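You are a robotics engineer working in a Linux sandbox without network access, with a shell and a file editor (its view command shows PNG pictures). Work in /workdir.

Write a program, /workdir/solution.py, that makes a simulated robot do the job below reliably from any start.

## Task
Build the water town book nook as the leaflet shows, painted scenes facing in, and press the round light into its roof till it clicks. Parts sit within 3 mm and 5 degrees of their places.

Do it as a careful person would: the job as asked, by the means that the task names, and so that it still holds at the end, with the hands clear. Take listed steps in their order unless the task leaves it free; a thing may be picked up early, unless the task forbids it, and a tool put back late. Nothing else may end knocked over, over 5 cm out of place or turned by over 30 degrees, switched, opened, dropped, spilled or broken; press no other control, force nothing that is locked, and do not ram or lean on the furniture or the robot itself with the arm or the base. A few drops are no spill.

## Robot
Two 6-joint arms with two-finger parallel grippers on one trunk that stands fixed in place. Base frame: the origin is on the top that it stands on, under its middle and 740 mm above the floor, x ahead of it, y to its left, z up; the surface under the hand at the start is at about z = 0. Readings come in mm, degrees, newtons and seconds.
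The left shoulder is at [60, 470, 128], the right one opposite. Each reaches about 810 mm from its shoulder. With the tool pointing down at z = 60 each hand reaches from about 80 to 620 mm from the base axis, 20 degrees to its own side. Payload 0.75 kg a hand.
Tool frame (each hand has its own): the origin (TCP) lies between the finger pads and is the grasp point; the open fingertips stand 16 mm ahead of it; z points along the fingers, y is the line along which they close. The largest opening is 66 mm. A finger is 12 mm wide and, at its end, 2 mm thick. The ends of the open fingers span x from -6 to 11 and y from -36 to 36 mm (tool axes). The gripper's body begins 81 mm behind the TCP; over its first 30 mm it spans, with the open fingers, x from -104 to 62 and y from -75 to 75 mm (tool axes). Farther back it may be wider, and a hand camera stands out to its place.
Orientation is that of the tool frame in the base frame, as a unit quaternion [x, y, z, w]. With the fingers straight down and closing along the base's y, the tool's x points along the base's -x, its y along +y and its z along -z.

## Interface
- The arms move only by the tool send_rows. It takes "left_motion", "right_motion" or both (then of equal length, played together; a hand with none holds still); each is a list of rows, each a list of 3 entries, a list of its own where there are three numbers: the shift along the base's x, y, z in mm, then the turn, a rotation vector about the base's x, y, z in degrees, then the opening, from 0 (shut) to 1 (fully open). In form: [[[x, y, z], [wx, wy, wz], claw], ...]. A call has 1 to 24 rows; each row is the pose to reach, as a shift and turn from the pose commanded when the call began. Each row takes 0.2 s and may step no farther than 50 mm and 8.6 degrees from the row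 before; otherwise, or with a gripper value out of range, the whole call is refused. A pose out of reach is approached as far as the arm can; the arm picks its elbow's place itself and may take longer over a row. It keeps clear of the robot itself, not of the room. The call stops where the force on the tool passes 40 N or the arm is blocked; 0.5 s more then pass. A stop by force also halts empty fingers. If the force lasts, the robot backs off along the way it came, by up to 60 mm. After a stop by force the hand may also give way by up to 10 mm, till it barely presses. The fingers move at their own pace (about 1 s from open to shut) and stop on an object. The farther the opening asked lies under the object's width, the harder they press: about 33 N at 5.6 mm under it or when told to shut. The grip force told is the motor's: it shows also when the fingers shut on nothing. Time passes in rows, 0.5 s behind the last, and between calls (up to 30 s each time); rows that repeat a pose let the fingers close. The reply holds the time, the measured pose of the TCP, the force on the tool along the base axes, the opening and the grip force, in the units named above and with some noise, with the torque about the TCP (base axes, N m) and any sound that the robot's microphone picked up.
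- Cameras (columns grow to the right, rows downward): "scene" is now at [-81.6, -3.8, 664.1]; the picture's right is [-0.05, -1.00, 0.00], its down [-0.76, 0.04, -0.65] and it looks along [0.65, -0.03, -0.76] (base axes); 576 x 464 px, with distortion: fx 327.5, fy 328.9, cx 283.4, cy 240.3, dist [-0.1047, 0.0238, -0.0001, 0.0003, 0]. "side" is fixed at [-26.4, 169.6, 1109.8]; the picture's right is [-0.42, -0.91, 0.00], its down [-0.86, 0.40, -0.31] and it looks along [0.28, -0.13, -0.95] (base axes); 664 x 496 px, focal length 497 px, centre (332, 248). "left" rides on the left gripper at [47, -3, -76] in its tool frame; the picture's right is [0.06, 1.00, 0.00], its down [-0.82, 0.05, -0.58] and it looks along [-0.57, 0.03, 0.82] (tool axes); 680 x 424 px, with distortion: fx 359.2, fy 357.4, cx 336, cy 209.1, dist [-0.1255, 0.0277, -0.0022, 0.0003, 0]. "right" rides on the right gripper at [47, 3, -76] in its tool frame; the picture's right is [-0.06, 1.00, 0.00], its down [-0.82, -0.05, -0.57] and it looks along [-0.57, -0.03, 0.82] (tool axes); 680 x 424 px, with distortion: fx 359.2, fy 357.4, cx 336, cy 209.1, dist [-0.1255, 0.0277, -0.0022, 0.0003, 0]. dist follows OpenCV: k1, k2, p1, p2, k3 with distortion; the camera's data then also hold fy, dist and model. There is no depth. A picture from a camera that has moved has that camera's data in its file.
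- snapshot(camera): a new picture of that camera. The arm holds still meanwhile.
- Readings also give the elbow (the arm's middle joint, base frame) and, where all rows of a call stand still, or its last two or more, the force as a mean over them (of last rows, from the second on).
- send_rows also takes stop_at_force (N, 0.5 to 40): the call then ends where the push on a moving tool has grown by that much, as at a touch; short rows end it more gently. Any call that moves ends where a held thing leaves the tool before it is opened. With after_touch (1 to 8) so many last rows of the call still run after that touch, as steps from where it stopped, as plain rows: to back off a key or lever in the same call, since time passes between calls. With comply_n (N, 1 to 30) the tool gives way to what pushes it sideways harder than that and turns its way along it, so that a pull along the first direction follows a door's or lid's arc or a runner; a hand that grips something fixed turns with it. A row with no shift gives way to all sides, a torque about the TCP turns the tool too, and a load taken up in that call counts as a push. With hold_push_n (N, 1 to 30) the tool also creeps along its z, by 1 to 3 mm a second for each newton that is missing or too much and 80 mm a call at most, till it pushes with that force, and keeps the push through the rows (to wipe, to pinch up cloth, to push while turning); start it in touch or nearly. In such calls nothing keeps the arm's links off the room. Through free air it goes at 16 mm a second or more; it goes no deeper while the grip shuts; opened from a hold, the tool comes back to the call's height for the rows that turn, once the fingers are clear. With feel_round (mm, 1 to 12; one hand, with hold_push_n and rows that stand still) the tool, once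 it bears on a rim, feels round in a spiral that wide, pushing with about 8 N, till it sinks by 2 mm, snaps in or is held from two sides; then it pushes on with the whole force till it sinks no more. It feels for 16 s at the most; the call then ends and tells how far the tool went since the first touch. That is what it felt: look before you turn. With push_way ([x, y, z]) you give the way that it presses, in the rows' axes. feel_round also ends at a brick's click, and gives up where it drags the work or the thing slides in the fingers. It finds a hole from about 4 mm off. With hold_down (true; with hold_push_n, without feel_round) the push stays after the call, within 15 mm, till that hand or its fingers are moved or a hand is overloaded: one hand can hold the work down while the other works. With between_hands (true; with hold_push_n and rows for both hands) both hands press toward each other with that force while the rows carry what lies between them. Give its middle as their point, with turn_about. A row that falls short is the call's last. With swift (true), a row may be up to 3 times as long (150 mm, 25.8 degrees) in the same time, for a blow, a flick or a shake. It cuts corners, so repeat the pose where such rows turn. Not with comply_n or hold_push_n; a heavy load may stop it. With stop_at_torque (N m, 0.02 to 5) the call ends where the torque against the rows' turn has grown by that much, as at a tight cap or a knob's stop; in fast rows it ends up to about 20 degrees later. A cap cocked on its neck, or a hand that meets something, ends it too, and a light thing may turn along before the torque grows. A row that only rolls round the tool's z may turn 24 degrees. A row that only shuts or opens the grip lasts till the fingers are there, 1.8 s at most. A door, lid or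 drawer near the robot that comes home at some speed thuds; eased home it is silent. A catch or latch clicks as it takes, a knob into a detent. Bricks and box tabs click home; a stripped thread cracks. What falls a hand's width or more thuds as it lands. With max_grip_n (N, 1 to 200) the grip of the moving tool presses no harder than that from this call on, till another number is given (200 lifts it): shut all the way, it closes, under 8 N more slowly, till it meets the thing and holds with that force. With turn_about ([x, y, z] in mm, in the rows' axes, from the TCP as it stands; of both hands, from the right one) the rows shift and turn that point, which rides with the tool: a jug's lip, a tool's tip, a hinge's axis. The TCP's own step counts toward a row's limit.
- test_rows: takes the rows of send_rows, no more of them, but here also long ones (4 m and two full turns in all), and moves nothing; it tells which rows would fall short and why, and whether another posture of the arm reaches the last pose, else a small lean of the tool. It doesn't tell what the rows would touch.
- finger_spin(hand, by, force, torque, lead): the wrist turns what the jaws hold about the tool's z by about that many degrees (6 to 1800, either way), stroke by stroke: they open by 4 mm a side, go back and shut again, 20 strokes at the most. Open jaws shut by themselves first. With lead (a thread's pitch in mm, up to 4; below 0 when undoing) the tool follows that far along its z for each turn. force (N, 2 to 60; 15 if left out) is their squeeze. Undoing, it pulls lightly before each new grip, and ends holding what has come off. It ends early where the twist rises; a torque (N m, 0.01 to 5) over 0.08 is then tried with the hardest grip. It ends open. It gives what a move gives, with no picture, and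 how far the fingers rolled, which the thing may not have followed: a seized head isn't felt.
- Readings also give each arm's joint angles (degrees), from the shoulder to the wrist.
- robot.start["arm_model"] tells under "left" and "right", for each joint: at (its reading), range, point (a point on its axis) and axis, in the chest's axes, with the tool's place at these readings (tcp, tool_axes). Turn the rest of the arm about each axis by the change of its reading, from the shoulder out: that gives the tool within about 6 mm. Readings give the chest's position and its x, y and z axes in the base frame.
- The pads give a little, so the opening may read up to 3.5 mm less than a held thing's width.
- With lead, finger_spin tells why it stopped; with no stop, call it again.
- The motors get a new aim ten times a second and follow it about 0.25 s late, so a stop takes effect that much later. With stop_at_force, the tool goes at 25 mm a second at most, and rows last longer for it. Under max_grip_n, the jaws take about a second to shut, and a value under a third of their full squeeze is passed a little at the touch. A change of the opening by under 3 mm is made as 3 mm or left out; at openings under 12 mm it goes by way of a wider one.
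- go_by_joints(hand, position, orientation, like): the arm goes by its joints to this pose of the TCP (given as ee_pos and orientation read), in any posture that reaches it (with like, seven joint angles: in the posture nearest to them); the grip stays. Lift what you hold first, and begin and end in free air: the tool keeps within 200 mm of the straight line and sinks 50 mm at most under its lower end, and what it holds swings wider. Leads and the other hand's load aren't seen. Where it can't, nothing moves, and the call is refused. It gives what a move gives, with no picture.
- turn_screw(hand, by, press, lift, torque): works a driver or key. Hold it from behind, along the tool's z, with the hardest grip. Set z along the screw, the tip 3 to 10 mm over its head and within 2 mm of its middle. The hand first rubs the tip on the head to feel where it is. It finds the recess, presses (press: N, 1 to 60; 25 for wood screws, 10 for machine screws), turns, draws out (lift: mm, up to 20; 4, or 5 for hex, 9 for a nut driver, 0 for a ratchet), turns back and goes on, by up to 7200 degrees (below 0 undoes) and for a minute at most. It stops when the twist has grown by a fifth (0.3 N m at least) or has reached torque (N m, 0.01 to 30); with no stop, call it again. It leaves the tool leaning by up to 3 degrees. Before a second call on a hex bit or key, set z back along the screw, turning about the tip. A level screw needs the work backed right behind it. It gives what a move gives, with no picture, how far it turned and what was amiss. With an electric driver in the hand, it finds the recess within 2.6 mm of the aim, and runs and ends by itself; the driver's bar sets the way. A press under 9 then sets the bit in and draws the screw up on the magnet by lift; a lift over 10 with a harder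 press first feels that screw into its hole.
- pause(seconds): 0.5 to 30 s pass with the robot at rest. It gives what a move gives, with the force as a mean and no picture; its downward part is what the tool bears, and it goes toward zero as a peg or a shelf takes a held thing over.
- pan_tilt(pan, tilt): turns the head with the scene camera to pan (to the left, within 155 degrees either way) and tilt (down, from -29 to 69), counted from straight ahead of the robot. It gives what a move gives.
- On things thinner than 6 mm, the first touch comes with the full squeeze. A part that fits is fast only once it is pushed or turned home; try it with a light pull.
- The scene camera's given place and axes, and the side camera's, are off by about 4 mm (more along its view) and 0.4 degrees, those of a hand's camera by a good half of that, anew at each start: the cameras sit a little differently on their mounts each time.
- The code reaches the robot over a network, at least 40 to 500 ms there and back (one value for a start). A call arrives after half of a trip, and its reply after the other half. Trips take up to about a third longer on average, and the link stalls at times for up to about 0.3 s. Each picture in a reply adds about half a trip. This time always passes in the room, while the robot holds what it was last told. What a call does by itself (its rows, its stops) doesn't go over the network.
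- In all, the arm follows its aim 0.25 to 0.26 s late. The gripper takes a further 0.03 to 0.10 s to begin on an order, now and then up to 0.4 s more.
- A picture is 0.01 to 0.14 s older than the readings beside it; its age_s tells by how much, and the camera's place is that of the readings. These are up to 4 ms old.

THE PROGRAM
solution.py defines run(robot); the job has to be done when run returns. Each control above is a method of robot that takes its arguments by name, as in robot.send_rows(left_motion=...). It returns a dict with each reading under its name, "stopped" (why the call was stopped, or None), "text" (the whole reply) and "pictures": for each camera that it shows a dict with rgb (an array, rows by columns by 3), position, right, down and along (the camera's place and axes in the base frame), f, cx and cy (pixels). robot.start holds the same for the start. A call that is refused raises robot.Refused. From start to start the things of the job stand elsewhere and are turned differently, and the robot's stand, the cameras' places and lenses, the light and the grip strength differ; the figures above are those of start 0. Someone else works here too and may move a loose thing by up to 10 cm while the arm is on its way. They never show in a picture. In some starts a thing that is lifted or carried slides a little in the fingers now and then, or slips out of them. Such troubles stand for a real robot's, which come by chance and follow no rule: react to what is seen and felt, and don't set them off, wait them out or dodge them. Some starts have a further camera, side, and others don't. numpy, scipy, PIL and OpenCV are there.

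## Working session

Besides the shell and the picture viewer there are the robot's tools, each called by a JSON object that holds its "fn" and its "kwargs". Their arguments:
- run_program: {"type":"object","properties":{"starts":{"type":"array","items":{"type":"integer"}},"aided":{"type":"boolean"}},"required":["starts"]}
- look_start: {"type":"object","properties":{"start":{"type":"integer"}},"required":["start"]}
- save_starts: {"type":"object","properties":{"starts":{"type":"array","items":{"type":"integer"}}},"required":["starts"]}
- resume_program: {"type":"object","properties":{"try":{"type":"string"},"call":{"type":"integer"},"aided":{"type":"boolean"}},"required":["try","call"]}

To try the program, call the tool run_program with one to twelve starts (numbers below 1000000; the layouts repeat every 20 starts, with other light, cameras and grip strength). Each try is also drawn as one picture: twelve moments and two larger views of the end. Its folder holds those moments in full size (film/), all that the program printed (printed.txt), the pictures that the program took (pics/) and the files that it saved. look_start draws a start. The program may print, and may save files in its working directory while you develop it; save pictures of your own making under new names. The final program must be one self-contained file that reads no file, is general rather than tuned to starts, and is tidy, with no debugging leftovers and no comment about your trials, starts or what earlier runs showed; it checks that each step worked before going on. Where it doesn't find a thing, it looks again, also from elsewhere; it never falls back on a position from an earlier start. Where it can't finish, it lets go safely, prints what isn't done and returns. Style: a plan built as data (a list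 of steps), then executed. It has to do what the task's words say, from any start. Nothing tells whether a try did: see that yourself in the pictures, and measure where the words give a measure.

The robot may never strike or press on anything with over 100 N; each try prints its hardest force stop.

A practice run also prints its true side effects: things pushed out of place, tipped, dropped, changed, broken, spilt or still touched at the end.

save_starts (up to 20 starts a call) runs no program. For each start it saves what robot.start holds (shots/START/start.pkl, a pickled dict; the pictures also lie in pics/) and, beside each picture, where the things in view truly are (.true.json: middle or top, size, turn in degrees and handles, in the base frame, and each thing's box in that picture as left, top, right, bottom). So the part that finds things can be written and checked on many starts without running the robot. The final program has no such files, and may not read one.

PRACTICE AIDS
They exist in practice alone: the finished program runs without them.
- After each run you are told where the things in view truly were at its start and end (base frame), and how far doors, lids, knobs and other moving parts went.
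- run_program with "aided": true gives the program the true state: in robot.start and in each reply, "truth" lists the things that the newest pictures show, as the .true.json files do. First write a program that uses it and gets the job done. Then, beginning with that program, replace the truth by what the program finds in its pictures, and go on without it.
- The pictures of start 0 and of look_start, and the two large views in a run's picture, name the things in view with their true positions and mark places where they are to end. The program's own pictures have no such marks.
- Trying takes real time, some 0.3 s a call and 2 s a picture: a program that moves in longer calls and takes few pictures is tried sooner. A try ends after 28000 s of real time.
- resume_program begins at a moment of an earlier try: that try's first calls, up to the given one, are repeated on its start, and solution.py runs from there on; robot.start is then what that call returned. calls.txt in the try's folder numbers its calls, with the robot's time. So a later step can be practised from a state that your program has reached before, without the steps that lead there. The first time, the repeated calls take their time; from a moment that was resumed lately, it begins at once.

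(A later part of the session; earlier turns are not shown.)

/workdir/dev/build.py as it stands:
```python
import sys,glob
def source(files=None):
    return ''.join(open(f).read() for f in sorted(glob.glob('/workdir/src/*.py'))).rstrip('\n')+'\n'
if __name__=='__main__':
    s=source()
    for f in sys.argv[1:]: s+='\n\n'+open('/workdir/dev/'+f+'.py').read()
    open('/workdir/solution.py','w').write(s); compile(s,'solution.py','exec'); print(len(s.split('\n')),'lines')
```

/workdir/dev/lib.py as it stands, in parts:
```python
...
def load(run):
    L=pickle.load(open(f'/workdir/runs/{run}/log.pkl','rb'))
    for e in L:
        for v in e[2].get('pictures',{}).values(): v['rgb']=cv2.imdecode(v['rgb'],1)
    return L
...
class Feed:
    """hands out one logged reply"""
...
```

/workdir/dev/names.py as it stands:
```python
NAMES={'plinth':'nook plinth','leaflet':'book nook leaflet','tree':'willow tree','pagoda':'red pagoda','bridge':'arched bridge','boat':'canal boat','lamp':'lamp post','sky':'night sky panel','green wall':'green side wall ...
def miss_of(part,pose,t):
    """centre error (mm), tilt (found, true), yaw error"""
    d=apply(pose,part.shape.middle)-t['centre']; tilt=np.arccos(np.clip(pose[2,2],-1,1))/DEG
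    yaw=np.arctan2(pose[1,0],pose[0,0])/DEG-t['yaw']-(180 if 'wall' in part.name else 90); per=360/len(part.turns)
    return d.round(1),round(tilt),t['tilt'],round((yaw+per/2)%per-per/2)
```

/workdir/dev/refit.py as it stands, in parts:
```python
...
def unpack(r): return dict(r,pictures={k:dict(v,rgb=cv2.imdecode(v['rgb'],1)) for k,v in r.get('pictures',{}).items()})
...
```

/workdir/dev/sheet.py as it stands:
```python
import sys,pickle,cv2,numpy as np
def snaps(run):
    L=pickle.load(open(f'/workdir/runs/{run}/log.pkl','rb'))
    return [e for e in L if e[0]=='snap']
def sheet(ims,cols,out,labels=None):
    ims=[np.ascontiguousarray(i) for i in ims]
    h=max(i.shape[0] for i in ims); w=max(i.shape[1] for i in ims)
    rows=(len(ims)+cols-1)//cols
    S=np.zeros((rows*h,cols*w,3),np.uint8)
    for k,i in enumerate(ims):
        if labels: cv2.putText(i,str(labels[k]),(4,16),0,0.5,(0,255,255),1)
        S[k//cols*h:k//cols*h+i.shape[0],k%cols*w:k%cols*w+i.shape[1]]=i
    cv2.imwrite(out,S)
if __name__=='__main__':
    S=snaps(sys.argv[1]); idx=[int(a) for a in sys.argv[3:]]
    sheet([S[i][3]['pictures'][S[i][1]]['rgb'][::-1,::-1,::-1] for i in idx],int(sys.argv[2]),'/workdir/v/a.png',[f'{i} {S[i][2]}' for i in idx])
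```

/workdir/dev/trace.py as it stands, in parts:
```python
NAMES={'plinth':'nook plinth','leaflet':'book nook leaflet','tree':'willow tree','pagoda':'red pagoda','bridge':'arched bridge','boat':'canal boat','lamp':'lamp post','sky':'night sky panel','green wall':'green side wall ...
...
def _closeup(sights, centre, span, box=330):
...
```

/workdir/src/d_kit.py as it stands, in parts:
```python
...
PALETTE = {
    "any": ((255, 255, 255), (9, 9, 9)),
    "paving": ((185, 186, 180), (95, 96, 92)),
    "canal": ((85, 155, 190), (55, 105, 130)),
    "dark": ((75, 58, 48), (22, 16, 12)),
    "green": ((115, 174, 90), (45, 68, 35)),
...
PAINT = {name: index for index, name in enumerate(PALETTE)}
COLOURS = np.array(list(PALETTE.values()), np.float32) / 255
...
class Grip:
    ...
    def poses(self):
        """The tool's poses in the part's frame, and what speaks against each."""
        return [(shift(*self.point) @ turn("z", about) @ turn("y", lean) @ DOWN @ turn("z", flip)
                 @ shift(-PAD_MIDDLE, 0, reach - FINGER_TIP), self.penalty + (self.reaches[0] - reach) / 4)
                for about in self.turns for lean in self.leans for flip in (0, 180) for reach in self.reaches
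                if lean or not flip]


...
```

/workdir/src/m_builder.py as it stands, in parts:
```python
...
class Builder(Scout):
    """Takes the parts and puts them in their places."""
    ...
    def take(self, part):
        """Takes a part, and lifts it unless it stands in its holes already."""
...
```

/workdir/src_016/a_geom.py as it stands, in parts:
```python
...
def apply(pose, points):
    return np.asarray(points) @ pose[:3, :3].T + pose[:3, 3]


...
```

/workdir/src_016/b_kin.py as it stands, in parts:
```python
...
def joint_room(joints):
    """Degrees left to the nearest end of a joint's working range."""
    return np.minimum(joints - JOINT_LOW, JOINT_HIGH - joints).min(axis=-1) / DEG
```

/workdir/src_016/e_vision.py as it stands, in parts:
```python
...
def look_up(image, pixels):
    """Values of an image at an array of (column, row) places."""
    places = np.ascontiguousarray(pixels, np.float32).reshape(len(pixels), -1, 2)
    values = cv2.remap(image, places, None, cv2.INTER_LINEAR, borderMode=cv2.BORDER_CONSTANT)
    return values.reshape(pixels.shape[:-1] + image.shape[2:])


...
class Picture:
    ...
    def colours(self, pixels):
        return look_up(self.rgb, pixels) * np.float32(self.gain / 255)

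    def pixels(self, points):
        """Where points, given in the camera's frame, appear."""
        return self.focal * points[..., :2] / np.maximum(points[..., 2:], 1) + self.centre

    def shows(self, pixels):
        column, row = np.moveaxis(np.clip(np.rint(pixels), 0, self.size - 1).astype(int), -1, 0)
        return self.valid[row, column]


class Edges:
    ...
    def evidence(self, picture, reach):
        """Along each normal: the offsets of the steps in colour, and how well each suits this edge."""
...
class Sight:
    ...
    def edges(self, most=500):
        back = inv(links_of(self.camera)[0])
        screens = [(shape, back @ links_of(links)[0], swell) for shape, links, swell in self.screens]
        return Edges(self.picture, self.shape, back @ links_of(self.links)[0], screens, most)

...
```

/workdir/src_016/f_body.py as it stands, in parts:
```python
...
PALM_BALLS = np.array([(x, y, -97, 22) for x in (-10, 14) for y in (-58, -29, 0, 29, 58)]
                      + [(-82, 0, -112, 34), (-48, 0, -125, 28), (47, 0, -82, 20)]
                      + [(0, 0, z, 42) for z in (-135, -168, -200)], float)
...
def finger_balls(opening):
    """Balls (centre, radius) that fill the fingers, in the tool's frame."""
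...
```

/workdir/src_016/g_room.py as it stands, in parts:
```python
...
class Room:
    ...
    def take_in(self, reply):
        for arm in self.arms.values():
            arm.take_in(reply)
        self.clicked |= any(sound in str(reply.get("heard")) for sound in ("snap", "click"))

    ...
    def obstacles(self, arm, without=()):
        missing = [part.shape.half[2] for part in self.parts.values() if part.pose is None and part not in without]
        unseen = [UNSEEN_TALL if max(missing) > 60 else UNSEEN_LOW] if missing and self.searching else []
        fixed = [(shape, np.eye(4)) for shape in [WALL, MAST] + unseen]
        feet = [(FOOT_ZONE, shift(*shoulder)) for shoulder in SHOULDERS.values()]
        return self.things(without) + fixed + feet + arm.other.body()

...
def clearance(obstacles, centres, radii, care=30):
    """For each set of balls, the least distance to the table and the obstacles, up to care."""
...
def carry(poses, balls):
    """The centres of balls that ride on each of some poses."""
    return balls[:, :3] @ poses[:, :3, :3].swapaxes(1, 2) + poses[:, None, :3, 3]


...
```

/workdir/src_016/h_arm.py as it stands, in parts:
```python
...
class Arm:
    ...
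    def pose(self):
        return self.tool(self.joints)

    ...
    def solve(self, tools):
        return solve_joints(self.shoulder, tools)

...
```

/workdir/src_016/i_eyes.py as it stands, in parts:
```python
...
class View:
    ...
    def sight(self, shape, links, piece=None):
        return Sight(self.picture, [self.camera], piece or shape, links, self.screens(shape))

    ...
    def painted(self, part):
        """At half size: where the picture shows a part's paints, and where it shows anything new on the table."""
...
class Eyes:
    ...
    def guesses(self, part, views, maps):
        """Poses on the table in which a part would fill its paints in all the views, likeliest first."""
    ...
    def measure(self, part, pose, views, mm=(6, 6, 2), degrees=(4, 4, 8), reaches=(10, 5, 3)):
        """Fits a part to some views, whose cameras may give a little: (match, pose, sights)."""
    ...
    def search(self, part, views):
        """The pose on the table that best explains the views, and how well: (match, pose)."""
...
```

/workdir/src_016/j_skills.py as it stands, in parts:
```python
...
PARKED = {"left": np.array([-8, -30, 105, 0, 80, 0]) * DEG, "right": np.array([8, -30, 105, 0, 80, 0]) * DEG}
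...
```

```bash
cd /workdir && export OMP_NUM_THREADS=1 OPENBLAS_NUM_THREADS=1; cat > dev/g7.py <<'EOF'
# g7.py RUN STATE PART: why no pick
exec(open('/workdir/dev/lib.py').read())
run,state,name=sys.argv[1:4]
S=pickle.load(open(f'/workdir/runs/{run}/state_{state}.pkl','rb')); L=pickle.load(open(f'/workdir/runs/{run}/log.pkl','rb'))
b=Builder(Feed(L[0][2])); b.room.searching=False
for n,(p,s) in S['parts'].items(): b.room.parts[n].pose,b.room.parts[n].state=p,s
for a in b.arms: c=a.calibration; c.values,c.spread,c.seen,c.mount_seen=S['arms'][a.hand]['cal']; a.read=PARKED[a.hand].copy()
part=b.room.parts[name]; print(part.pose, apply(part.pose,part.shape.middle))
for e in L[S['calls']::-1]:
    t=[t for t in e[2].get('truth',[]) if t['name']==NAMES[name]]
    if t: print(t[0]); break
for a in b.arms:
  for g in part.grips:
    T=part.pose@np.array([t for t,_ in g.poses()]); T=T[(T[:,2,2]<-.15)&(abs(T[:,2,1])<.55)]; q=a.solve(T); f=finger_balls(round(g.width+12))
    print(a.hand,'room',joint_room(q).round(),'\n  fing',clearance(b.room.obstacles(a),carry(T,f),f[:,3],8).round(1),'\n  palm',a.clearance(np.nan_to_num(q),b.room.obstacles(a),20,PALM_BALLS).round())
EOF
python dev/g7.py 017_start503 sky lamp; python dev/g7.py 017_start507 sky lamp; grep -n "TOPPLED lamp" -A9 runs/017_start503/trace.txt | cut -c1-100;  grep -n "TOPPLED lamp" -A9 runs/017_start507/trace.txt | cut -c1-100; grep -n "TOPPLED pagoda" -A4 runs/017_start50[07]/trace.txt | cut -c1-100; cat dev/refit.py
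```

```text
[[  0.04   0.66   0.75 218.42]
 [  0.03   0.75  -0.66  82.14]
 [ -1.     0.05   0.01  15.76]
 [  0.     0.     0.     1.  ]] [247.7   56.38  16.13]
{'name': 'lamp post', 'centre': [249.0, 60.0, 16.0], 'size': [15.0, 15.0, 78.0], 'yaw': -130.0, 'tilt': 89, 'foot_top_z': [8.0, 24.0]}
left room [-36. -36. -36. -36. -31. -31. -30. -31. -25. -25. -24. -25. -18. -18. -18. -18. -11. -12. -11. -11.   9.   9.   8.   7.   9.   9.  18.  18.  10.  10.  26.  26.  13.  13.  33.  33.] 
  fing [-20.3 -21.  -17.4 -18.  -19.6 -18.2 -21.4 -20.1 -16.3 -15.6 -16.6 -15.4 -14.8 -13.  -15.6 -13.3 -11.6 -12.2 -12.3 -12.7 -10.1  -9.7 -10.6 -10.1  -9.4  -7.5  -9.9  -7.8  -8.5  -5.9  -9.   -6.3  -7.3
  -5.   -7.8  -5.4] 
  palm [ -1.  -1.  -1.  -1.  -1.  -1.  -1.  -1.  -1.  -1.  -1.  -1.  -1.  -1.  -1.  -1.  -1.  -1. -28. -29.  -1.  -1. -33. -33.   3.   6. -24. -24.  15.  18. -12.  -9.  20.  20.   6.   9.]
right room [ 8.  8.  7.  7. 13. 13. 12. 12. 17. 17. 17. 17. 20. 21. 20. 20. 23. 23. 23. 23. 24. 24. 24. 24. 24. 25. 24. 25. 23. 23. 23. 24. 21. 21. 21. 22.] 
  fing [-20.3 -21.  -17.4 -18.  -19.6 -18.2 -21.4 -20.1 -16.3 -15.6 -16.6 -15.4 -14.8 -13.  -15.6 -13.3 -11.6 -12.2 -12.3 -12.7 -10.1  -9.7 -10.6 -10.1  -9.4  -7.5  -9.9  -7.8  -8.5  -5.9  -9.   -6.3  -7.3
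  -5.   -7.8  -5.4] 
  palm [-43. -44. -79. -78. -37. -38. -55. -53. -36. -36. -38. -36. -25. -24. -35. -35. -16. -14. -34. -36. -10.  -7. -33. -33.   3.   6. -24. -24.  15.  18. -12.  -9.  20.  20.   6.   9.]
[[  0.57   0.72   0.39 195.67]
 [  0.08   0.42  -0.9  129.45]
 [ -0.82   0.55   0.19   7.83]
 [  0.     0.     0.     1.  ]] [210.73  94.23  15.17]
{'name': 'lamp post', 'centre': [209.0, 97.0, 14.0], 'size': [15.0, 15.0, 78.0], 'yaw': 36.0, 'tilt': 78, 'foot_top_z': [-4.0, 33.0]}
left room [-42. -42. -42. -42. -36. -36. -36. -36. -30. -30. -29. -30. -12. -14. -13. -15.   2.   1.   2.   0.  15.  14.  14.  14.  17.  17.  24.  24.  20.  20.  30.  30.  25.  25.  36.  36.  33.  33.  41.
  41.] 
  fing [-15.9 -15.6 -14.3 -13.5 -13.3 -14.5 -15.3 -16.4  -5.   -5.6  -7.1  -7.8  -3.6  -1.9  -3.6  -1.9  -4.3  -1.7  -4.4  -1.7  -4.3  -1.3  -4.3  -1.3  -4.1  -0.9  -4.1  -0.9  -3.6  -0.3  -3.7  -0.3  -3.2
  -0.1  -3.2  -0.1  -3.1  -0.7  -3.1  -0.7] 
  palm [ -1.  -1.  -1.  -1.  -1.  -1.  -1.  -1.  -1.  -1.  -1.  -1.  -1.  -1. -28.  -1.  -1.  -1. -11.  -8.  -1.  -1.   1.   5.  20.  20.  16.  19.  20.  20.  20.  20.  20.  20.  20.  20.  20.  20.  20.
  20.]
right room [ 22.  22. -12. -12. -11. -11.  27.  28.  -8.  -8.  24.  25.  -2.  -2.  11.  11.  -3.  -3.  -2.  -2.  -5.  -5.  -6.  -5.   8.   8.   7.   7.  22.  22.   5.   5.  29.  29.   3.   3.  23.  23.   3.
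   3.] 
  fing [-15.9 -15.6 -14.3 -13.5 -13.3 -14.5 -15.3 -16.4  -5.   -5.6  -7.1  -7.8  -3.6  -1.9  -3.6  -1.9  -4.3  -1.7  -4.4  -1.7  -4.3  -1.3  -4.3  -1.3  -4.1  -0.9  -4.1  -0.9  -3.6  -0.3  -3.7  -0.3  -3.2
  -0.1  -3.2  -0.1  -3.1  -0.7  -3.1  -0.7] 
  palm [-60. -59. -28. -29. -27. -28. -39. -38. -20. -19. -41. -43. -12. -12. -28. -25.  -1.   2. -11.  -8.  12.  15.   1.   5.  20.  20.  16.  19.  20.  20.  20.  20.  20.  20.  20.  20.  19.  18.  20.
  20.]
234: 475 1158.7 TOPPLED lamp
235- 475 1158.7   advance
236- 475 1158.7   find_again
237- 484 1181.2 found 4 views; missing []
238- 484 1181.2   take
239- 485 1188.1 TROUBLE in plan_move no hand can take the lamp where it lies
240- 485 1188.1   recover
241- 485 1188.1   advance
242- 485 1188.1   take
243- 485 1188.1 TROUBLE in plan_move no hand can take the lamp where it lies
281: 862 2484.8 TOPPLED lamp
282- 862 2484.8   advance
283- 862 2484.8   find_again
284- 872 2510.8 found 4 views; missing []
285- 872 2510.8   take
286- 873 2517.0 move lamp right cost 5.1 lean 60 final
287- 876 2524.3   locate o40 0.75 [-2.   0.7  0.3] [ 0.3 -0.2 28.6]
288- 876 2524.3 TROUBLE in take the lamp lies otherwise than it seemed
289- 876 2524.3   recover
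290- 876 2524.3   advance
runs/017_start500/trace.txt:72: 152  355.4 TOPPLED pagoda
runs/017_start500/trace.txt-73- 152  355.4   advance
runs/017_start500/trace.txt-74- 152  355.4   find_again
runs/017_start500/trace.txt-75- 199  506.3 found 16 views; missing ['pagoda']
runs/017_start500/trace.txt-76- 199  506.3 TROUBLE in find_again the pagoda is not to be found
--
runs/017_start507/trace.txt:73: 165  423.2 TOPPLED pagoda
runs/017_start507/trace.txt-74- 165  423.2   advance
runs/017_start507/trace.txt-75- 165  423.2   find_again
runs/017_start507/trace.txt-76- 213  567.8 found 16 views; missing ['pagoda']
runs/017_start507/trace.txt-77- 213  567.8 TROUBLE in find_again the pagoda is not to be found
# refit.py RUN[:n,n].. : refits dumped studies with the present source
import sys,glob,os,pickle,types
sys.path.insert(0,'/workdir/dev'); import build
exec(build.source()); np.set_printoptions(suppress=True,linewidth=200,precision=2)
_t=open('/workdir/dev/trace.py').read(); exec(_t[:_t.index("TR = {")])
def unpack(r): return dict(r,pictures={k:dict(v,rgb=cv2.imdecode(v['rgb'],1)) for k,v in r.get('pictures',{}).items()})
def restore(b,S):
    b.eyes.gains=dict(S['gains'])
    for n,(p,s) in S['parts'].items(): b.room.parts[n].pose,b.room.parts[n].state=p,s
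    for a in b.arms:
        d=S['arms'][a.hand]; a.calibration.values,a.calibration.spread=d['values'],d['spread']; a.read,a.opening,a.hold=d['read'],d['opening'],d['hold']; a.load=d['load'] and b.room.parts[d['load']]
def studies(run,only=None):
    L=pickle.load(open(f'/workdir/runs/{run}/log.pkl','rb')); rob=types.SimpleNamespace(start=L[0][2]); b=Builder(rob)
    for D in pickle.load(open(f'/workdir/runs/{run}/studies.pkl','rb')):
        if only and not only(D): continue
        views=[]
        for i,name,S in D['views']:
            restore(b,S); rob.snapshot=lambda camera: unpack(L[i][2]); views.append(b.eyes.take(name))
        restore(b,D['state']); yield b,views,D
def redo(b,views,D):
    seats=[b.room.parts[n] for n in D['seats']]; part=b.room.parts[D['part'][0]] if D['part'] else b.plinth
    if part.state=='held':
        f=Fitting(b,views[0].arm,seats,None); st=f.study(views,2.5 if D['reaches'][0]>20 else 1); kind='FS'[D['reaches'][0]<20] if len(views)==2 else 'T'
    elif D['part']: st=Study(b.room,views,{part:[part.pose,Unknown(np.eye(4),(1.5,1.5,4),2)]},seats); kind='C'
    else: st=Study(b.room,views,{},seats); kind='I'
    st.fit(D['reaches']); return st,part,kind
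def err(st,part,T):
    t,p=T.get(NAMES[part.name]),T.get('nook plinth')
    if not(t and p): return np.zeros(4)
    mine=inv(st.plinth.pose)@st.pose(part)
    return np.r_[apply(mine,part.shape.middle)-np.array(t['centre'])+p['centre']+(0,0,11),0 if part.name=='light' else (heading(mine)-t['yaw']+p['yaw']+45)%90-45]
if __name__=='__main__':
    rows=[];ims=[]
    for a in sys.argv[1:]:
        run,_,ns=a.partition(':')
        for d in sorted(glob.glob(f'/workdir/runs/{run}*')):
            d=d.split('/')[-1]
            for b,views,D in studies(d,ns and (lambda D:str(D['n']) in ns.split(',') or ns in D['part'])):
                st,part,kind=redo(b,views,D); e=err(st,part,D['truth']); m=[st.match([part]),st.match([st.plinth]+st.seats)]
                rows.append((part.name,kind,*m,*e))
                if ns or not st.shows(part) or min(m)<.42 or np.abs(e[:2]).max()>1.9 or abs(e[2])>2.4: print(d,D['n'],part.name,kind,np.round(m,2),e.round(1),'' if st.shows(part) else 'NOT SHOWN')
                if ns:
                    pose=st.pose(part); c=(apply(pose,part.tip)+apply(pose,part.shape.middle))/2+100*UP*(part is st.plinth)
                    ims+=[_closeup([s for s in st.sights if s.picture is v.picture],c,60+1.7*part.shape.radius,440) for v in views]
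    for n in dict.fromkeys(r[0] for r in rows):
        A=np.array([r[2:] for r in rows if r[0]==n]); print('%-11s'%n,len(A),'match',A[:,:2].mean(0),'min',A[:,:2].min(0),'rms',np.sqrt((A[:,2:]**2).mean(0)))
    if ims: from sheet import sheet; sheet(ims[:9],3,'/workdir/v/a.png')
```

```bash
cd /workdir && export OMP_NUM_THREADS=1 OPENBLAS_NUM_THREADS=1; cat > dev/s1.py <<'EOF'
# s1.py RUN STATE PART c0 c1: replays the search for a part on the views of calls c0..c1
import sys; A=sys.argv[1:]; sys.argv=sys.argv[:1]
exec(open('/workdir/dev/refit.py').read().split("if __name__")[0]); exec(open('/workdir/dev/names.py').read())
def setup(run,state,name,c0,c1):
    S=pickle.load(open(f'/workdir/runs/{run}/state_{state}.pkl','rb')); L=pickle.load(open(f'/workdir/runs/{run}/log.pkl','rb'))
    rob=types.SimpleNamespace(start=L[0][2]); b=Builder(rob); b.room.searching=False; b.eyes.gains=dict(S['gains'])
    for n,(p,s) in S['parts'].items(): b.room.parts[n].pose,b.room.parts[n].state=p,s
    for a in b.arms: c=a.calibration; c.values,c.spread,c.seen,c.mount_seen=S['arms'][a.hand]['cal']
    part=b.room.parts[name]; part.pose=None; part.handled=True; views=[]; T=None
    for i in range(c0-6,c1+1):
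        e=L[i]
        if 'left_ee_pos' in e[2]: b.room.take_in(e[2])
        if e[0]=='snapshot' and i>=c0: rob.snapshot=lambda camera: unpack(L[i][2]); views.append(b.eyes.take(e[1]['camera']))
        T=next((t for t in e[2].get('truth',[]) if t['name']==NAMES[name]),T) if i>=c0 else T
    return b,part,views,T
if __name__=='__main__':
    b,part,views,T=setup(A[0],A[1],A[2],int(A[3]),int(A[4])); print(len(views),T)
    maps=[v.painted(part) for v in views]
    for score,g in b.eyes.guesses(part,views,maps)[:8]:
        m,p,s=b.eyes.measure(part,g,views,(6,6,3),(6,6,8),(12,6,3)); print(round(score,2),apply(g,part.shape.middle).round(),g[:3,2].round(2),'->',round(m,2),apply(p,part.shape.middle).round(),p[:3,2].round(2),p[2,:3].round(2),[round(x.match,2) for x in s])
    m,p=b.eyes.search(part,views); print(m,apply(p,part.shape.middle))
    ims=[]
    for v in views:
        q=v.pixels(np.array([T['centre']],float))[0]
        if 0<q[0]<680 and 0<q[1]<424 and v.name!='scene': ims.append(_closeup([v.sight(part.shape,[p])],np.array(T['centre']),150,400))
    from sheet import sheet; sheet(ims[:6],3,'/workdir/v/a.png')
EOF
python dev/s1.py 017_start507 pagoda pagoda 165 213; cp v/a.png v/b.png; python dev/s1.py 017_start500 pagoda pagoda 152 199;  python dev/s1.py 017_start507 lamp lamp 862 876; python -c "
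import cv2,numpy as np
a=cv2.imread('/workdir/v/b.png'); b=cv2.imread('/workdir/v/a.png'); print(a.shape,b.shape); cv2.imwrite('/workdir/v/c.png',np.vstack([a,b[:400]]))"
```

```text
16 {'name': 'red pagoda', 'centre': [158.0, 288.0, 15.0], 'size': [34.0, 34.0, 100.0], 'yaw': -108.0, 'tilt': 95, 'foot_top_z': [-6.0, 36.0]}
0.38 [164. 288.  15.] [-0.26 -0.96 -0.08] -> 0.39 [159. 285.  15.] [-0.31 -0.95 -0.09] [-1.    0.   -0.09] [np.float64(0.51), np.float64(0.37), np.float64(0.4), np.float64(0.25), np.float64(0.57), np.float64(0.29), np.float64(0.38), np.float64(0.25), np.float64(0.14), np.float64(0.31), np.float64(0.55), np.float64(0.26), np.float64(0.42)]
0.36 [164. 292.  15.] [ 0.5   0.86 -0.08] -> 0.15 [161. 293.  17.] [0.37 0.92 0.12] [-0.99  0.06  0.12] [np.float64(0.19), np.float64(0.15), np.float64(0.21), np.float64(0.11), np.float64(0.2), np.float64(0.15), np.float64(0.11), np.float64(0.07), np.float64(0.05), np.float64(0.14), np.float64(0.19), np.float64(0.12), np.float64(0.1)]
0.36 [40.  0. 50.] [0. 0. 1.] -> 0.14 [36.  6. 46.] [0.05 0.16 0.99] [-0.06 -0.16  0.99] [np.float64(0.29), np.float64(0.11), np.float64(0.12), np.float64(0.13)]
0.34 [ 740. -500.   15.] [ 0.5   0.86 -0.08] -> 0.07 [ 732. -498.   13.] [0.51 0.86 0.02] [-1.   -0.03  0.02] [np.float64(0.09), np.float64(0.06)]
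0.33 [40.  0. 15.] [ 0.26  0.96 -0.08] -> 0.1 [40.  2. 19.] [0.46 0.88 0.14] [-0.99  0.01  0.14] [np.float64(0.06), np.float64(0.21), np.float64(0.06), np.float64(0.1), np.float64(0.1), np.float64(0.04)]
0.32 [740. 156.  15.] [ 0.    1.   -0.08] -> 0.02 [740. 154.  14.] [ 0.09  1.   -0.  ] [-1. -0. -0.] [np.float64(0.07), np.float64(0.01), np.float64(0.01)]
0.31 [ 732. -512.   15.] [-0.26 -0.96 -0.08] -> 0.02 [ 735. -501.   15.] [-0.25 -0.97 -0.05] [-1.   -0.01 -0.05] [np.float64(0.03), np.float64(0.02)]
0.3 [740. 108.  15.] [ 0.26 -0.96 -0.08] -> 0.03 [736. 103.  13.] [ 0.27 -0.96 -0.02] [-1.    0.   -0.02] [np.float64(0.07), np.float64(0.02), np.float64(0.03)]
0.38652407086893636 [159.48 284.73  15.  ]
16 {'name': 'red pagoda', 'centre': [387.0, 121.0, 24.0], 'size': [34.0, 34.0, 100.0], 'yaw': -96.0, 'tilt': 95, 'foot_top_z': [3.0, 45.0]}
0.46 [396. 128.  24.] [ 1.    0.   -0.08] -> 0.47 [395. 126.  25.] [ 0.99 -0.1  -0.08] [-1.    0.   -0.08] [np.float64(0.51), np.float64(0.42), np.float64(0.38), np.float64(0.2), np.float64(0.55), np.float64(0.32), np.float64(0.47), np.float64(0.52), np.float64(0.63), np.float64(0.58), np.float64(0.53), np.float64(0.39), np.float64(0.47), np.float64(0.24)]
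0.41 [396. 128.  24.] [-1.    0.   -0.08] -> 0.18 [388. 129.  24.] [-0.99  0.09  0.08] [-0.99 -0.06  0.08] [np.float64(0.25), np.float64(0.16), np.float64(0.2), np.float64(0.15), np.float64(0.16), np.float64(0.17), np.float64(0.15), np.float64(0.19), np.float64(0.27), np.float64(0.2), np.float64(0.14), np.float64(0.15), np.float64(0.17), np.float64(0.16)]
0.33 [368. 116.  24.] [-0.5  -0.86 -0.08] -> 0.04 [367. 123.  24.] [-0.55 -0.83 -0.09] [-0.99 -0.08 -0.09] [np.float64(0.02), np.float64(0.04), np.float64(0.02), np.float64(0.1), np.float64(0.04), np.float64(0.05), np.float64(0.03), np.float64(0.04), np.float64(0.04), np.float64(0.04), np.float64(0.06), np.float64(0.05), np.float64(0.05), np.float64(0.06)]
0.32 [468. 592.  50.] [0. 0. 1.] -> 0.38 [471. 593.  50.] [-0.07 -0.14  0.99] [ 0.14 -0.07  0.99] [np.float64(0.16), np.float64(0.07), np.float64(0.51)]
0.31 [40.  4. 50.] [0. 0. 1.] -> 0.12 [34.  5. 53.] [-0.11  0.02  0.99] [ 0.06 -0.09  0.99] [np.float64(0.12), np.float64(0.16), np.float64(0.0), np.float64(0.12), np.float64(0.13), np.float64(0.01)]
0.31 [372. 144.  24.] [ 0.    1.   -0.08] -> 0.06 [370. 134.  23.] [ 0.08  0.97 -0.24] [-0.96  0.1  -0.24] [np.float64(0.04), np.float64(0.06), np.float64(0.03), np.float64(0.06), np.float64(0.07), np.float64(0.09), np.float64(0.06), np.float64(0.06), np.float64(0.08), np.float64(0.04), np.float64(0.09), np.float64(0.08), np.float64(0.05)]
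0.3 [748. 540.  15.] [ 0.26  0.96 -0.08] -> 0.05 [745. 538.  13.] [0.37 0.93 0.02] [-1.    0.06  0.02] [np.float64(0.09), np.float64(0.05), np.float64(0.06)]
0.3 [40.  4. 15.] [ 0.    1.   -0.08] -> 0.04 [41.  5. 16.] [-0.19  0.98 -0.1 ] [-0.99  0.01 -0.1 ] [np.float64(0.04), np.float64(0.09), np.float64(0.03), np.float64(0.02), np.float64(0.04), np.float64(0.04), np.float64(0.02)]
0.4655801901951971 [395.13 126.46  24.89]
5 {'name': 'lamp post', 'centre': [209.0, 97.0, 14.0], 'size': [15.0, 15.0, 78.0], 'yaw': 36.0, 'tilt': 78, 'foot_top_z': [-4.0, 33.0]}
0.59 [212.  96.   7.] [ 0.26 -0.97  0.  ] -> 0.67 [211.  94.  13.] [ 0.37 -0.9   0.21] [-0.88 -0.43  0.21] [np.float64(0.66), np.float64(0.69), np.float64(0.64), np.float64(0.79), np.float64(0.72)]
0.45 [216.  80.  16.] [-0.26  0.97  0.  ] -> 0.26 [217.  81.  16.] [-0.39  0.91 -0.15] [-0.96 -0.26 -0.15] [np.float64(0.18), np.float64(0.22), np.float64(0.27), np.float64(0.4), np.float64(0.29)]
0.43 [192.  60.   7.] [0.97 0.26 0.  ] -> 0.13 [197.  58.  12.] [0.92 0.37 0.09] [-0.99 -0.05  0.09] [np.float64(0.11), np.float64(0.18), np.float64(0.15), np.float64(0.05), np.float64(0.11)]
0.43 [228.  44.  16.] [-0.26  0.97  0.  ] -> 0.18 [233.  44.  20.] [-0.39  0.92 -0.04] [-0.99 -0.1  -0.04] [np.float64(0.24), np.float64(0.19), np.float64(0.23), np.float64(0.09), np.float64(0.15)]
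0.42 [240.  88.  16.] [-0.71 -0.71  0.  ] -> 0.13 [242.  86.  21.] [-0.78 -0.62 -0.01] [-1.    0.09 -0.01] [np.float64(0.21), np.float64(0.12), np.float64(0.18), np.float64(0.07), np.float64(0.09)]
0.31 [ 276. -296.   16.] [-0. -1.  0.] -> 0.19 [ 274. -296.   17.] [-0.13 -0.99 -0.02] [-1.    0.02 -0.02] [np.float64(0.22), np.float64(0.17)]
0.31 [192. 132.   7.] [ 0.5  -0.87  0.  ] -> 0.05 [195. 133.   8.] [ 0.47 -0.88 -0.03] [-1.    0.06 -0.03] [np.float64(0.04), np.float64(0.05), np.float64(0.05), np.float64(0.06), np.float64(0.04)]
0.3 [752. 336.   7.] [0. 1. 0.] -> 0.12 [752. 336.   7.] [0.01 1.   0.01] [-1.    0.01  0.01] [np.float64(0.17)]
0.6056244279854943 [210.14  93.88  13.24]
(800, 1200, 3) (800, 1200, 3)
```

View /workdir/v/c.png

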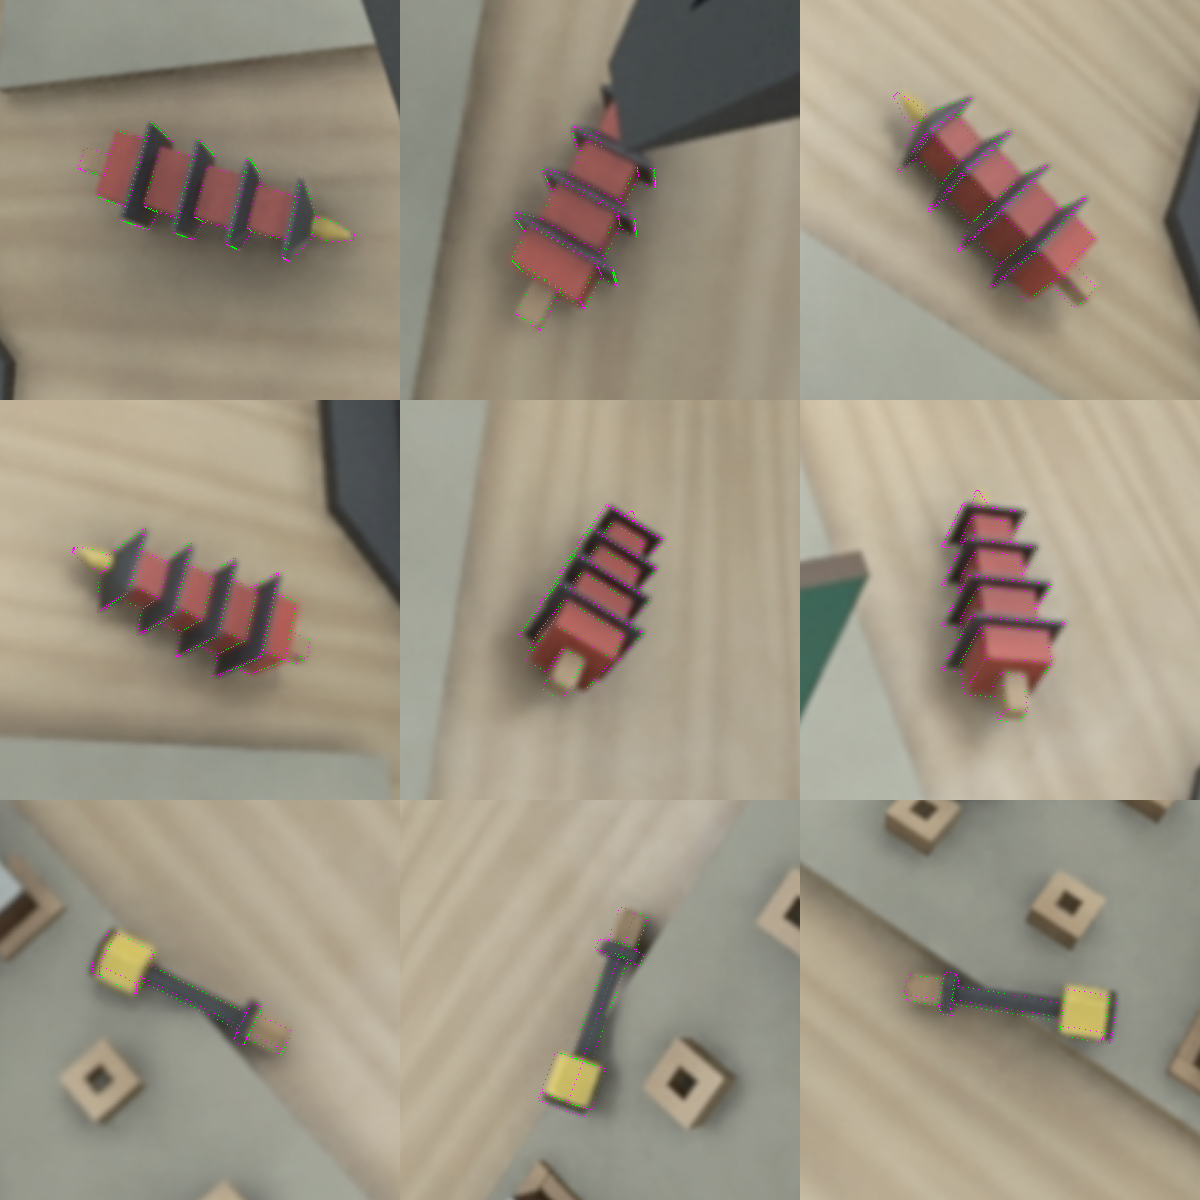

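```bash
cd /workdir && export OMP_NUM_THREADS=1 OPENBLAS_NUM_THREADS=1; sed -n 1,135p src/e_vision.py; cat > /tmp/t.py <<'EOF'
import sys; sys.argv=sys.argv[:1]
exec(open('/workdir/dev/s1.py').read().replace("if __name__=='__main__':","if 0:"))
for args in (('017_start507','pagoda','pagoda',165,213),('017_start500','pagoda','pagoda',152,199),('017_start512','pagoda','pagoda',170,215)):
    b,part,views,T=setup(*args)
    if not T: continue
    m,p=b.eyes.search(part,views); out=[]
    for v in views:
        if v.name=='scene': continue
        pts=apply(p,[(-11,0,20),(-9.5,0,38),(-8,0,56)]); q=v.pixels(pts)
        if v.picture.shows(q).all(): out.append(np.median(look_up(v.picture.rgb,q[None])[0]*v.picture.gain,axis=0).round())
    print(m); print(np.array(out).T)
EOF
python /tmp/t.py
```

```text
# ------------------------------------------------------------------ pictures

GRAZING = 0.12  # a face that is seen at a flatter slope than this hardly shows


def look_up(image, pixels):
    """Values of an image at an array of (column, row) places."""
    places = np.ascontiguousarray(pixels, np.float32).reshape(len(pixels), -1, 2)
    values = cv2.remap(image, places, None, cv2.INTER_LINEAR, borderMode=cv2.BORDER_CONSTANT)
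    return values.reshape(pixels.shape[:-1] + image.shape[2:])


def likeness(seen, paints):
    """From 0 to 1: may these colours be those paints, somewhere between shaded and lit?"""
    lit, shaded = COLOURS[paints, 0], COLOURS[paints, 1]
    share = np.clip((seen.sum(-1) - shaded.sum(-1)) / (lit - shaded).sum(-1), 0, 1)
    paint = shaded + share[..., None] * (lit - shaded)
    light = (seen * paint).sum(-1) / (paint * paint).sum(-1) + 1e-3
    tint = np.linalg.norm(seen - light[..., None] * paint, axis=-1) / (np.linalg.norm(seen, axis=-1) + 0.15)
    return np.where(paints == PAINT["any"], 1, 1 / (1 + (tint / 0.09) ** 2 + (np.log(light) / 0.4) ** 2) ** 2)


class Picture:
    """A picture with its lens distortion taken out, and the camera's pose as read."""

    def __init__(self, data, gain):
        height, width = data["rgb"].shape[:2]
        self.focal = float(data["f"])
        self.centre = np.array([data["cx"] + 36, data["cy"] + 20])
        self.size = np.array([width + 72, height + 40])
        lens = np.array([[self.focal, 0, data["cx"]], [0, data.get("fy", self.focal), data["cy"]], [0, 0, 1]])
        plain = np.array([[self.focal, 0, self.centre[0]], [0, self.focal, self.centre[1]], [0, 0, 1]])
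        maps = cv2.initUndistortRectifyMap(lens, np.array(data.get("dist", np.zeros(5)), float), None,
                                           plain, tuple(self.size.tolist()), cv2.CV_32FC1)
        rgb = np.ascontiguousarray(data["rgb"], np.uint8)
        rgb = cv2.remap(rgb, *maps, cv2.INTER_CUBIC, borderMode=cv2.BORDER_REPLICATE)
        self.rgb, self.gain = cv2.GaussianBlur(rgb, (0, 0), 0.8), gain
        self.valid = ((maps[0] > 3) & (maps[0] < width - 4) & (maps[1] > 3) & (maps[1] < height - 4))
        self.valid[[0, -1]] = self.valid[:, [0, -1]] = False
        axes = np.array([data["right"], data["down"], data["along"]], float).T
        self.read = frame(Rotation.from_matrix(axes).as_matrix(), data["position"])

    def colours(self, pixels):
        return look_up(self.rgb, pixels) * np.float32(self.gain / 255)

    def pixels(self, points):
        """Where points, given in the camera's frame, appear."""
        return self.focal * points[..., :2] / np.maximum(points[..., 2:], 1) + self.centre

    def shows(self, pixels):
        column, row = np.moveaxis(np.clip(np.rint(pixels), 0, self.size - 1).astype(int), -1, 0)
        return self.valid[row, column]


class Edges:
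    """The edge points of a shape that a camera sees, with their normals in the picture."""

    def __init__(self, picture, shape, pose, screens=(), most=500):
        """pose leads from the shape to the camera; screens are (shape, pose, swell) in the way."""
        eye = inv(pose)[:3, 3]
        facing = np.einsum("nj,nkj->nk", unit(eye - shape.points), shape.faces)
        front, back = facing.max(1), facing.min(1)
        index = np.flatnonzero(np.where(shape.marked, front > 0.2, (front > 0) & ((back <= 0) | shape.sharp)))
        points = apply(pose, shape.points[index])
        index = index[(points[:, 2] > 20) & picture.shows(picture.pixels(points))]
        thinning = max(1, round(len(index) / most / 1.5))
        index = index[::thinning]
        index = index[~shape.hides(eye, shape.points[index], -0.2)]
        for screen, screen_pose, swell in screens:
            into = inv(screen_pose)
            index = index[~screen.hides(into[:3, 3], apply(into @ pose, shape.points[index]), swell)]
        main, marked = facing[index].argmax(1), shape.marked[index]
        fold = (back[index] > 0) & ~marked
        self.points = apply(pose, shape.points[index])
        broad = shape.widths[index] * facing[index] * picture.focal / self.points[:, 2:] > 4
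        grazed = shape.sharp[index, None] & (facing[index] > 0) & (facing[index] < GRAZING)
        colours = np.where(broad & ~grazed, shape.colours[index], PAINT["any"])
        self.inside = np.choose(main, colours.T)
        self.outside = np.where(marked | fold, np.choose(1 - main, colours.T), PAINT["any"])
        self.crease = fold & (shape.colours[index, 0] == shape.colours[index, 1]) | grazed.any(1)
        self.pixels = picture.pixels(self.points)
        run = picture.pixels(self.points + 0.1 * shape.along[index] @ pose[:3, :3].T) - self.pixels
        normals = unit(run[:, ::-1] * (1, -1))
        within = np.where(fold[:, None], shape.points[index] - shape.faces[index, 1 - main], shape.within[index])
        inward = picture.pixels(apply(pose, within)) - self.pixels
        self.normals = normals * np.where((inward * normals).sum(1) > 0, -1, 1)[:, None]
        self.weight = (np.minimum(10 * np.linalg.norm(run, axis=1) * shape.length[index] * thinning, 12)
                       * np.where(self.crease, 0.35, 1))
        x, y, z = self.points.T
        self.lever = picture.focal / z[:, None] * np.c_[
            self.normals, -(self.normals[:, 0] * x + self.normals[:, 1] * y) / z]

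    def __len__(self):
        return len(self.points)

    def evidence(self, picture, reach):
        """Along each normal: the offsets of the steps in colour, and how well each suits this edge."""
        steps = np.arange(-reach - 3, reach + 4)
        places = self.pixels[:, None] + steps[:, None] * self.normals[:, None]
        side = 1.2 * self.normals[:, None, ::-1] * (1, -1)
        before, after = picture.colours(places - side), picture.colours(places + side)
        seen = (before + after + picture.colours(places)) / 3
        slope = np.linalg.norm(seen[:, 2:] - seen[:, :-2], axis=-1)
        low, here, high = slope[:, 1:-3], slope[:, 2:-2], slope[:, 3:-1]
        askew = np.linalg.norm(after - before, axis=-1)[:, 3:-3]
        inner, outer = (seen[:, :-6] + seen[:, 1:-5]) / 2, (seen[:, 6:] + seen[:, 5:-1]) / 2
        floor = 0.02 + 0.025 * np.linalg.norm(inner + outer, axis=-1)
        strength = here**2 / (here**2 + floor**2 + 3 * askew**2) * ((here >= low) & (here > high))
        strength *= 0.03 + 0.97 * likeness(inner, self.inside[:, None])
        strength *= 0.03 + 0.97 * likeness(outer, self.outside[:, None])
        strength *= picture.shows(places[:, 3:-3])
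        offsets = steps[3:-3] + np.clip(0.5 * (high - low) / np.maximum(2 * here - low - high, 1e-6), -0.5, 0.5)
        best = np.argsort(-strength, axis=1)[:, :5]
        return np.take_along_axis(offsets, best, 1), np.take_along_axis(strength, best, 1)


# ------------------------------------------------------------------ fitting shapes to pictures

class Unknown:
    """A pose to be found, with a first guess and how far that may be off (own axes; mm, degrees)."""

    def __init__(self, pose, mm=None, degrees=None, spread=None):
        self.pose, self.guess = pose.copy(), pose.copy()
        if spread is None:
            spread = np.diag(np.r_[np.broadcast_to(mm, 3), np.broadcast_to(degrees, 3) * DEG] ** 2)
        self.doubt = self.spread = spread


def links_of(links):
    """The pose at the end of a row of poses, and the pose of each unknown among them."""
    pose, places = np.eye(4), []
    for link in links:
        pose = pose @ (link.pose if isinstance(link, Unknown) else link)
        if isinstance(link, Unknown):
            places.append((link, pose))
0.3860933380064976
[[123. 134. 172. 152. 137. 176. 163. 136.  48. 172.]
 [ 55.  57.  77.  64.  66.  83.  71.  56.  39.  74.]
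 [ 51.  53.  71.  59.  63.  79.  63.  50.  40.  68.]]
0.4667203028188411
[[132. 168. 150. 160. 156. 152.  42. 164. 158.  32. 131. 145. 156.]
 [ 53.  69.  62.  67.  70.  60.  43.  65.  70.  57.  56.  64.  61.]
 [ 47.  62.  54.  60.  63.  50.  42.  57.  65.  46.  51.  59.  53.]]
0.37507016214078986
[[160.  94. 177.  19. 180. 172. 174. 143. 156. 111. 133. 111.]
 [ 75.  58.  72.  17.  86.  70.  72.  65.  79.  66.  58.  51.]
 [ 69.  59.  61.  18.  80.  62.  64.  61.  75.  66.  54.  46.]]
```

```bash
cd /workdir && export OMP_NUM_THREADS=1 OPENBLAS_NUM_THREADS=1; cat > /tmp/t.py <<'EOF'
import sys; sys.argv=sys.argv[:1]
exec(open('/workdir/dev/s1.py').read().replace("if __name__=='__main__':","if 0:"))
C=[]
for args in (('017_start507','pagoda','pagoda',165,213),('017_start500','pagoda','pagoda',152,199),('017_start512','pagoda','pagoda',170,215),('017_start500','pagoda','pagoda',10,70),('016_start618','pagoda','pagoda',10,70),('016_start410','pagoda','pagoda',10,70)):
    b,part,views,T=setup(*args); m,p=b.eyes.search(part,views); C.append((b,part,views,p))
base=COLOURS.copy()
for lac,sl in ((None,None),(((175,76,68),(58,21,17)),None),(((175,76,68),(58,26,22)),None),(((175,76,68),(58,30,26)),None),(((175,76,68),(58,26,22)),((90,92,96),(24,20,20))),(((175,76,68),(58,26,22)),((90,92,96),(34,25,25)))):
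    COLOURS[:]=base
    if lac: COLOURS[PAINT['lacquer']]=np.array(lac)/255
    if sl: COLOURS[PAINT['slate']]=np.array(sl)/255
    print(lac,sl,[round(float(b.eyes.measure(part,p,views,2,2)[0]),2) for b,part,views,p in C])
COLOURS[:]=base
# which edges fail
b,part,views,p=C[0]; from collections import defaultdict; D=defaultdict(list)
for b,part,views,p in C[:3]:
  for s in b.eyes.measure(part,p,views,2,2)[2]:
    e=s.edges(1500); o,st=e.evidence(s.picture,3); g=(st*np.exp(-.5*o**2)).max(1); seen=s.picture.colours((e.pixels-2.5*e.normals)[None])[0]*255
    for i,oo,gg,w,c in zip(e.inside,e.outside,g,e.weight,seen): D[list(PALETTE)[i],list(PALETTE)[oo]].append((gg,w,*c))
for k,v in D.items(): v=np.array(v); print(k,round(v[:,1].sum()),round(np.average(v[:,0],weights=v[:,1]),2),np.percentile(v[:,2:],(20,50,80),axis=0).round().tolist())
EOF
python /tmp/t.py; sed -n 136,215p src/e_vision.py
```

```text
None None [0.39, 0.47, 0.37, 0.69, 0.62, 0.67]
((175, 76, 68), (58, 21, 17)) None [0.48, 0.53, 0.44, 0.7, 0.64, 0.69]
((175, 76, 68), (58, 26, 22)) None [0.48, 0.52, 0.44, 0.7, 0.64, 0.7]
((175, 76, 68), (58, 30, 26)) None [0.46, 0.48, 0.45, 0.67, 0.62, 0.67]
((175, 76, 68), (58, 26, 22)) ((90, 92, 96), (24, 20, 20)) [0.52, 0.57, 0.45, 0.7, 0.64, 0.69]
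((175, 76, 68), (58, 26, 22)) ((90, 92, 96), (34, 25, 25)) [0.54, 0.58, 0.41, 0.69, 0.64, 0.68]
('any', 'any') 422 0.51 [[42.0, 34.0, 28.0], [79.0, 52.0, 48.0], [129.0, 78.0, 70.0]]
('tan', 'any') 1370 0.23 [[79.0, 55.0, 42.0], [118.0, 82.0, 63.0], [155.0, 115.0, 85.0]]
('gold', 'any') 519 0.17 [[110.0, 94.0, 53.0], [133.0, 111.0, 65.0], [171.0, 141.0, 82.0]]
('lacquer', 'any') 7988 0.23 [[67.0, 30.0, 24.0], [110.0, 53.0, 48.0], [148.0, 69.0, 62.0]]
('slate', 'any') 9714 0.25 [[33.0, 27.0, 25.0], [48.0, 39.0, 37.0], [79.0, 61.0, 57.0]]
('slate', 'slate') 2429 0.04 [[41.0, 30.0, 26.0], [77.0, 54.0, 51.0], [125.0, 81.0, 73.0]]
('tan', 'tan') 159 0.2 [[91.0, 61.0, 47.0], [138.0, 95.0, 75.0], [166.0, 128.0, 95.0]]
('lacquer', 'lacquer') 764 0.08 [[83.0, 35.0, 27.0], [135.0, 63.0, 56.0], [163.0, 76.0, 67.0]]
('gold', 'gold') 10 0.01 [[121.0, 99.0, 57.0], [136.0, 113.0, 78.0], [174.0, 144.0, 90.0]]
    return pose, places


def slopes_of(links, points, ways, unknowns):
    """How far points that ride on a row of poses go along given ways, as the unknowns change."""
    slopes = np.zeros((len(points), len(unknowns), 6))
    for unknown, pose in links_of(links)[1]:
        if unknown in unknowns:
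            slopes[:, unknowns.index(unknown)] += np.c_[
                ways @ pose[:3, :3], np.cross(points - pose[:3, 3], ways) @ pose[:3, :3]]
    return slopes.reshape(len(points), 6 * len(unknowns))


def firmness_of(unknowns):
    return block_diag(*(np.linalg.inv(unknown.doubt) for unknown in unknowns))


@dataclass
class Sight:
    """One shape in one picture. Camera, shape and screens each lie at the end of a row of poses."""
    picture: Picture
    camera: list
    shape: Shape
    links: list
    screens: list = field(default_factory=list)
    match: float = 0.0
    length: float = 0.0

    def edges(self, most=500):
        back = inv(links_of(self.camera)[0])
        screens = [(shape, back @ links_of(links)[0], swell) for shape, links, swell in self.screens]
        return Edges(self.picture, self.shape, back @ links_of(self.links)[0], screens, most)

    def slopes(self, edges, unknowns):
        """How each edge point moves along its normal as the unknowns change."""
        camera = links_of(self.camera)[0]
        points, ways = apply(camera, edges.points), edges.lever @ camera[:3, :3].T
        return slopes_of(self.links, points, ways, unknowns) - slopes_of(self.camera, points, ways, unknowns)

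    def firmness(self, unknowns):
        """What this sight can be expected to tell of the unknowns."""
        edges = self.edges(120)
        slopes = self.slopes(edges, unknowns)
        return slopes.T @ (slopes * (edges.weight * ~edges.crease)[:, None]) / 16


def fit(sights, unknowns, reaches=(10, 4, 3)):
    """Moves the unknowns till the shapes' edges lie on those of the pictures. Returns how much speaks for that."""
    size, firmness = 6 * len(unknowns), firmness_of(unknowns)
    for reach in reaches:
        found = [(sight, sight.edges()) for sight in sights]
        for sight in sights:
            sight.match = sight.length = 0.0
        found = [(sight, edges) for sight, edges in found if len(edges)]
        if not found:
            return 0.0
        slopes = np.vstack([sight.slopes(edges, unknowns) for sight, edges in found])
        weight = np.concatenate([edges.weight for _, edges in found]) / 8
        offsets, strength = map(np.vstack, zip(*(edges.evidence(sight.picture, reach) for sight, edges in found)))
        drift = np.concatenate([as_six(inv(unknown.guess) @ unknown.pose) for unknown in unknowns])

        def settle(change, widths):
            for width in widths:
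                miss = offsets - (slopes @ change)[:, None]
                chance = strength * np.exp(-0.5 * (miss / width) ** 2)
                total = chance.sum(1)
                trust = weight * total / (total + 0.12) / (0.25 + 0.5 * width**2)
                pull = (chance * miss).sum(1) / (total + 1e-9)
                normal = slopes.T @ (trust[:, None] * slopes) + firmness
                change = change + np.linalg.solve(normal, slopes.T @ (trust * pull) - firmness @ (drift + change))
            close = (strength * np.exp(-0.5 * (offsets - (slopes @ change)[:, None]) ** 2)).max(1)
            worth = 3 * weight @ close - 0.5 * (drift + change) @ firmness @ (drift + change)
            return worth, change, normal, close

        trials = [settle(np.zeros(size), np.geomspace(reach / 2.5, 0.9, 8))]
        if reach > 5:
            scatter = np.linalg.inv(firmness + slopes.T @ slopes / len(slopes) * 8 / reach**2)
            starts = RNG.multivariate_normal(np.zeros(size), scatter, 300, method="eigh")
            some = slice(None, None, max(1, len(slopes) // 250))
            miss = offsets[some] - (starts @ slopes[some].T)[..., None]
```

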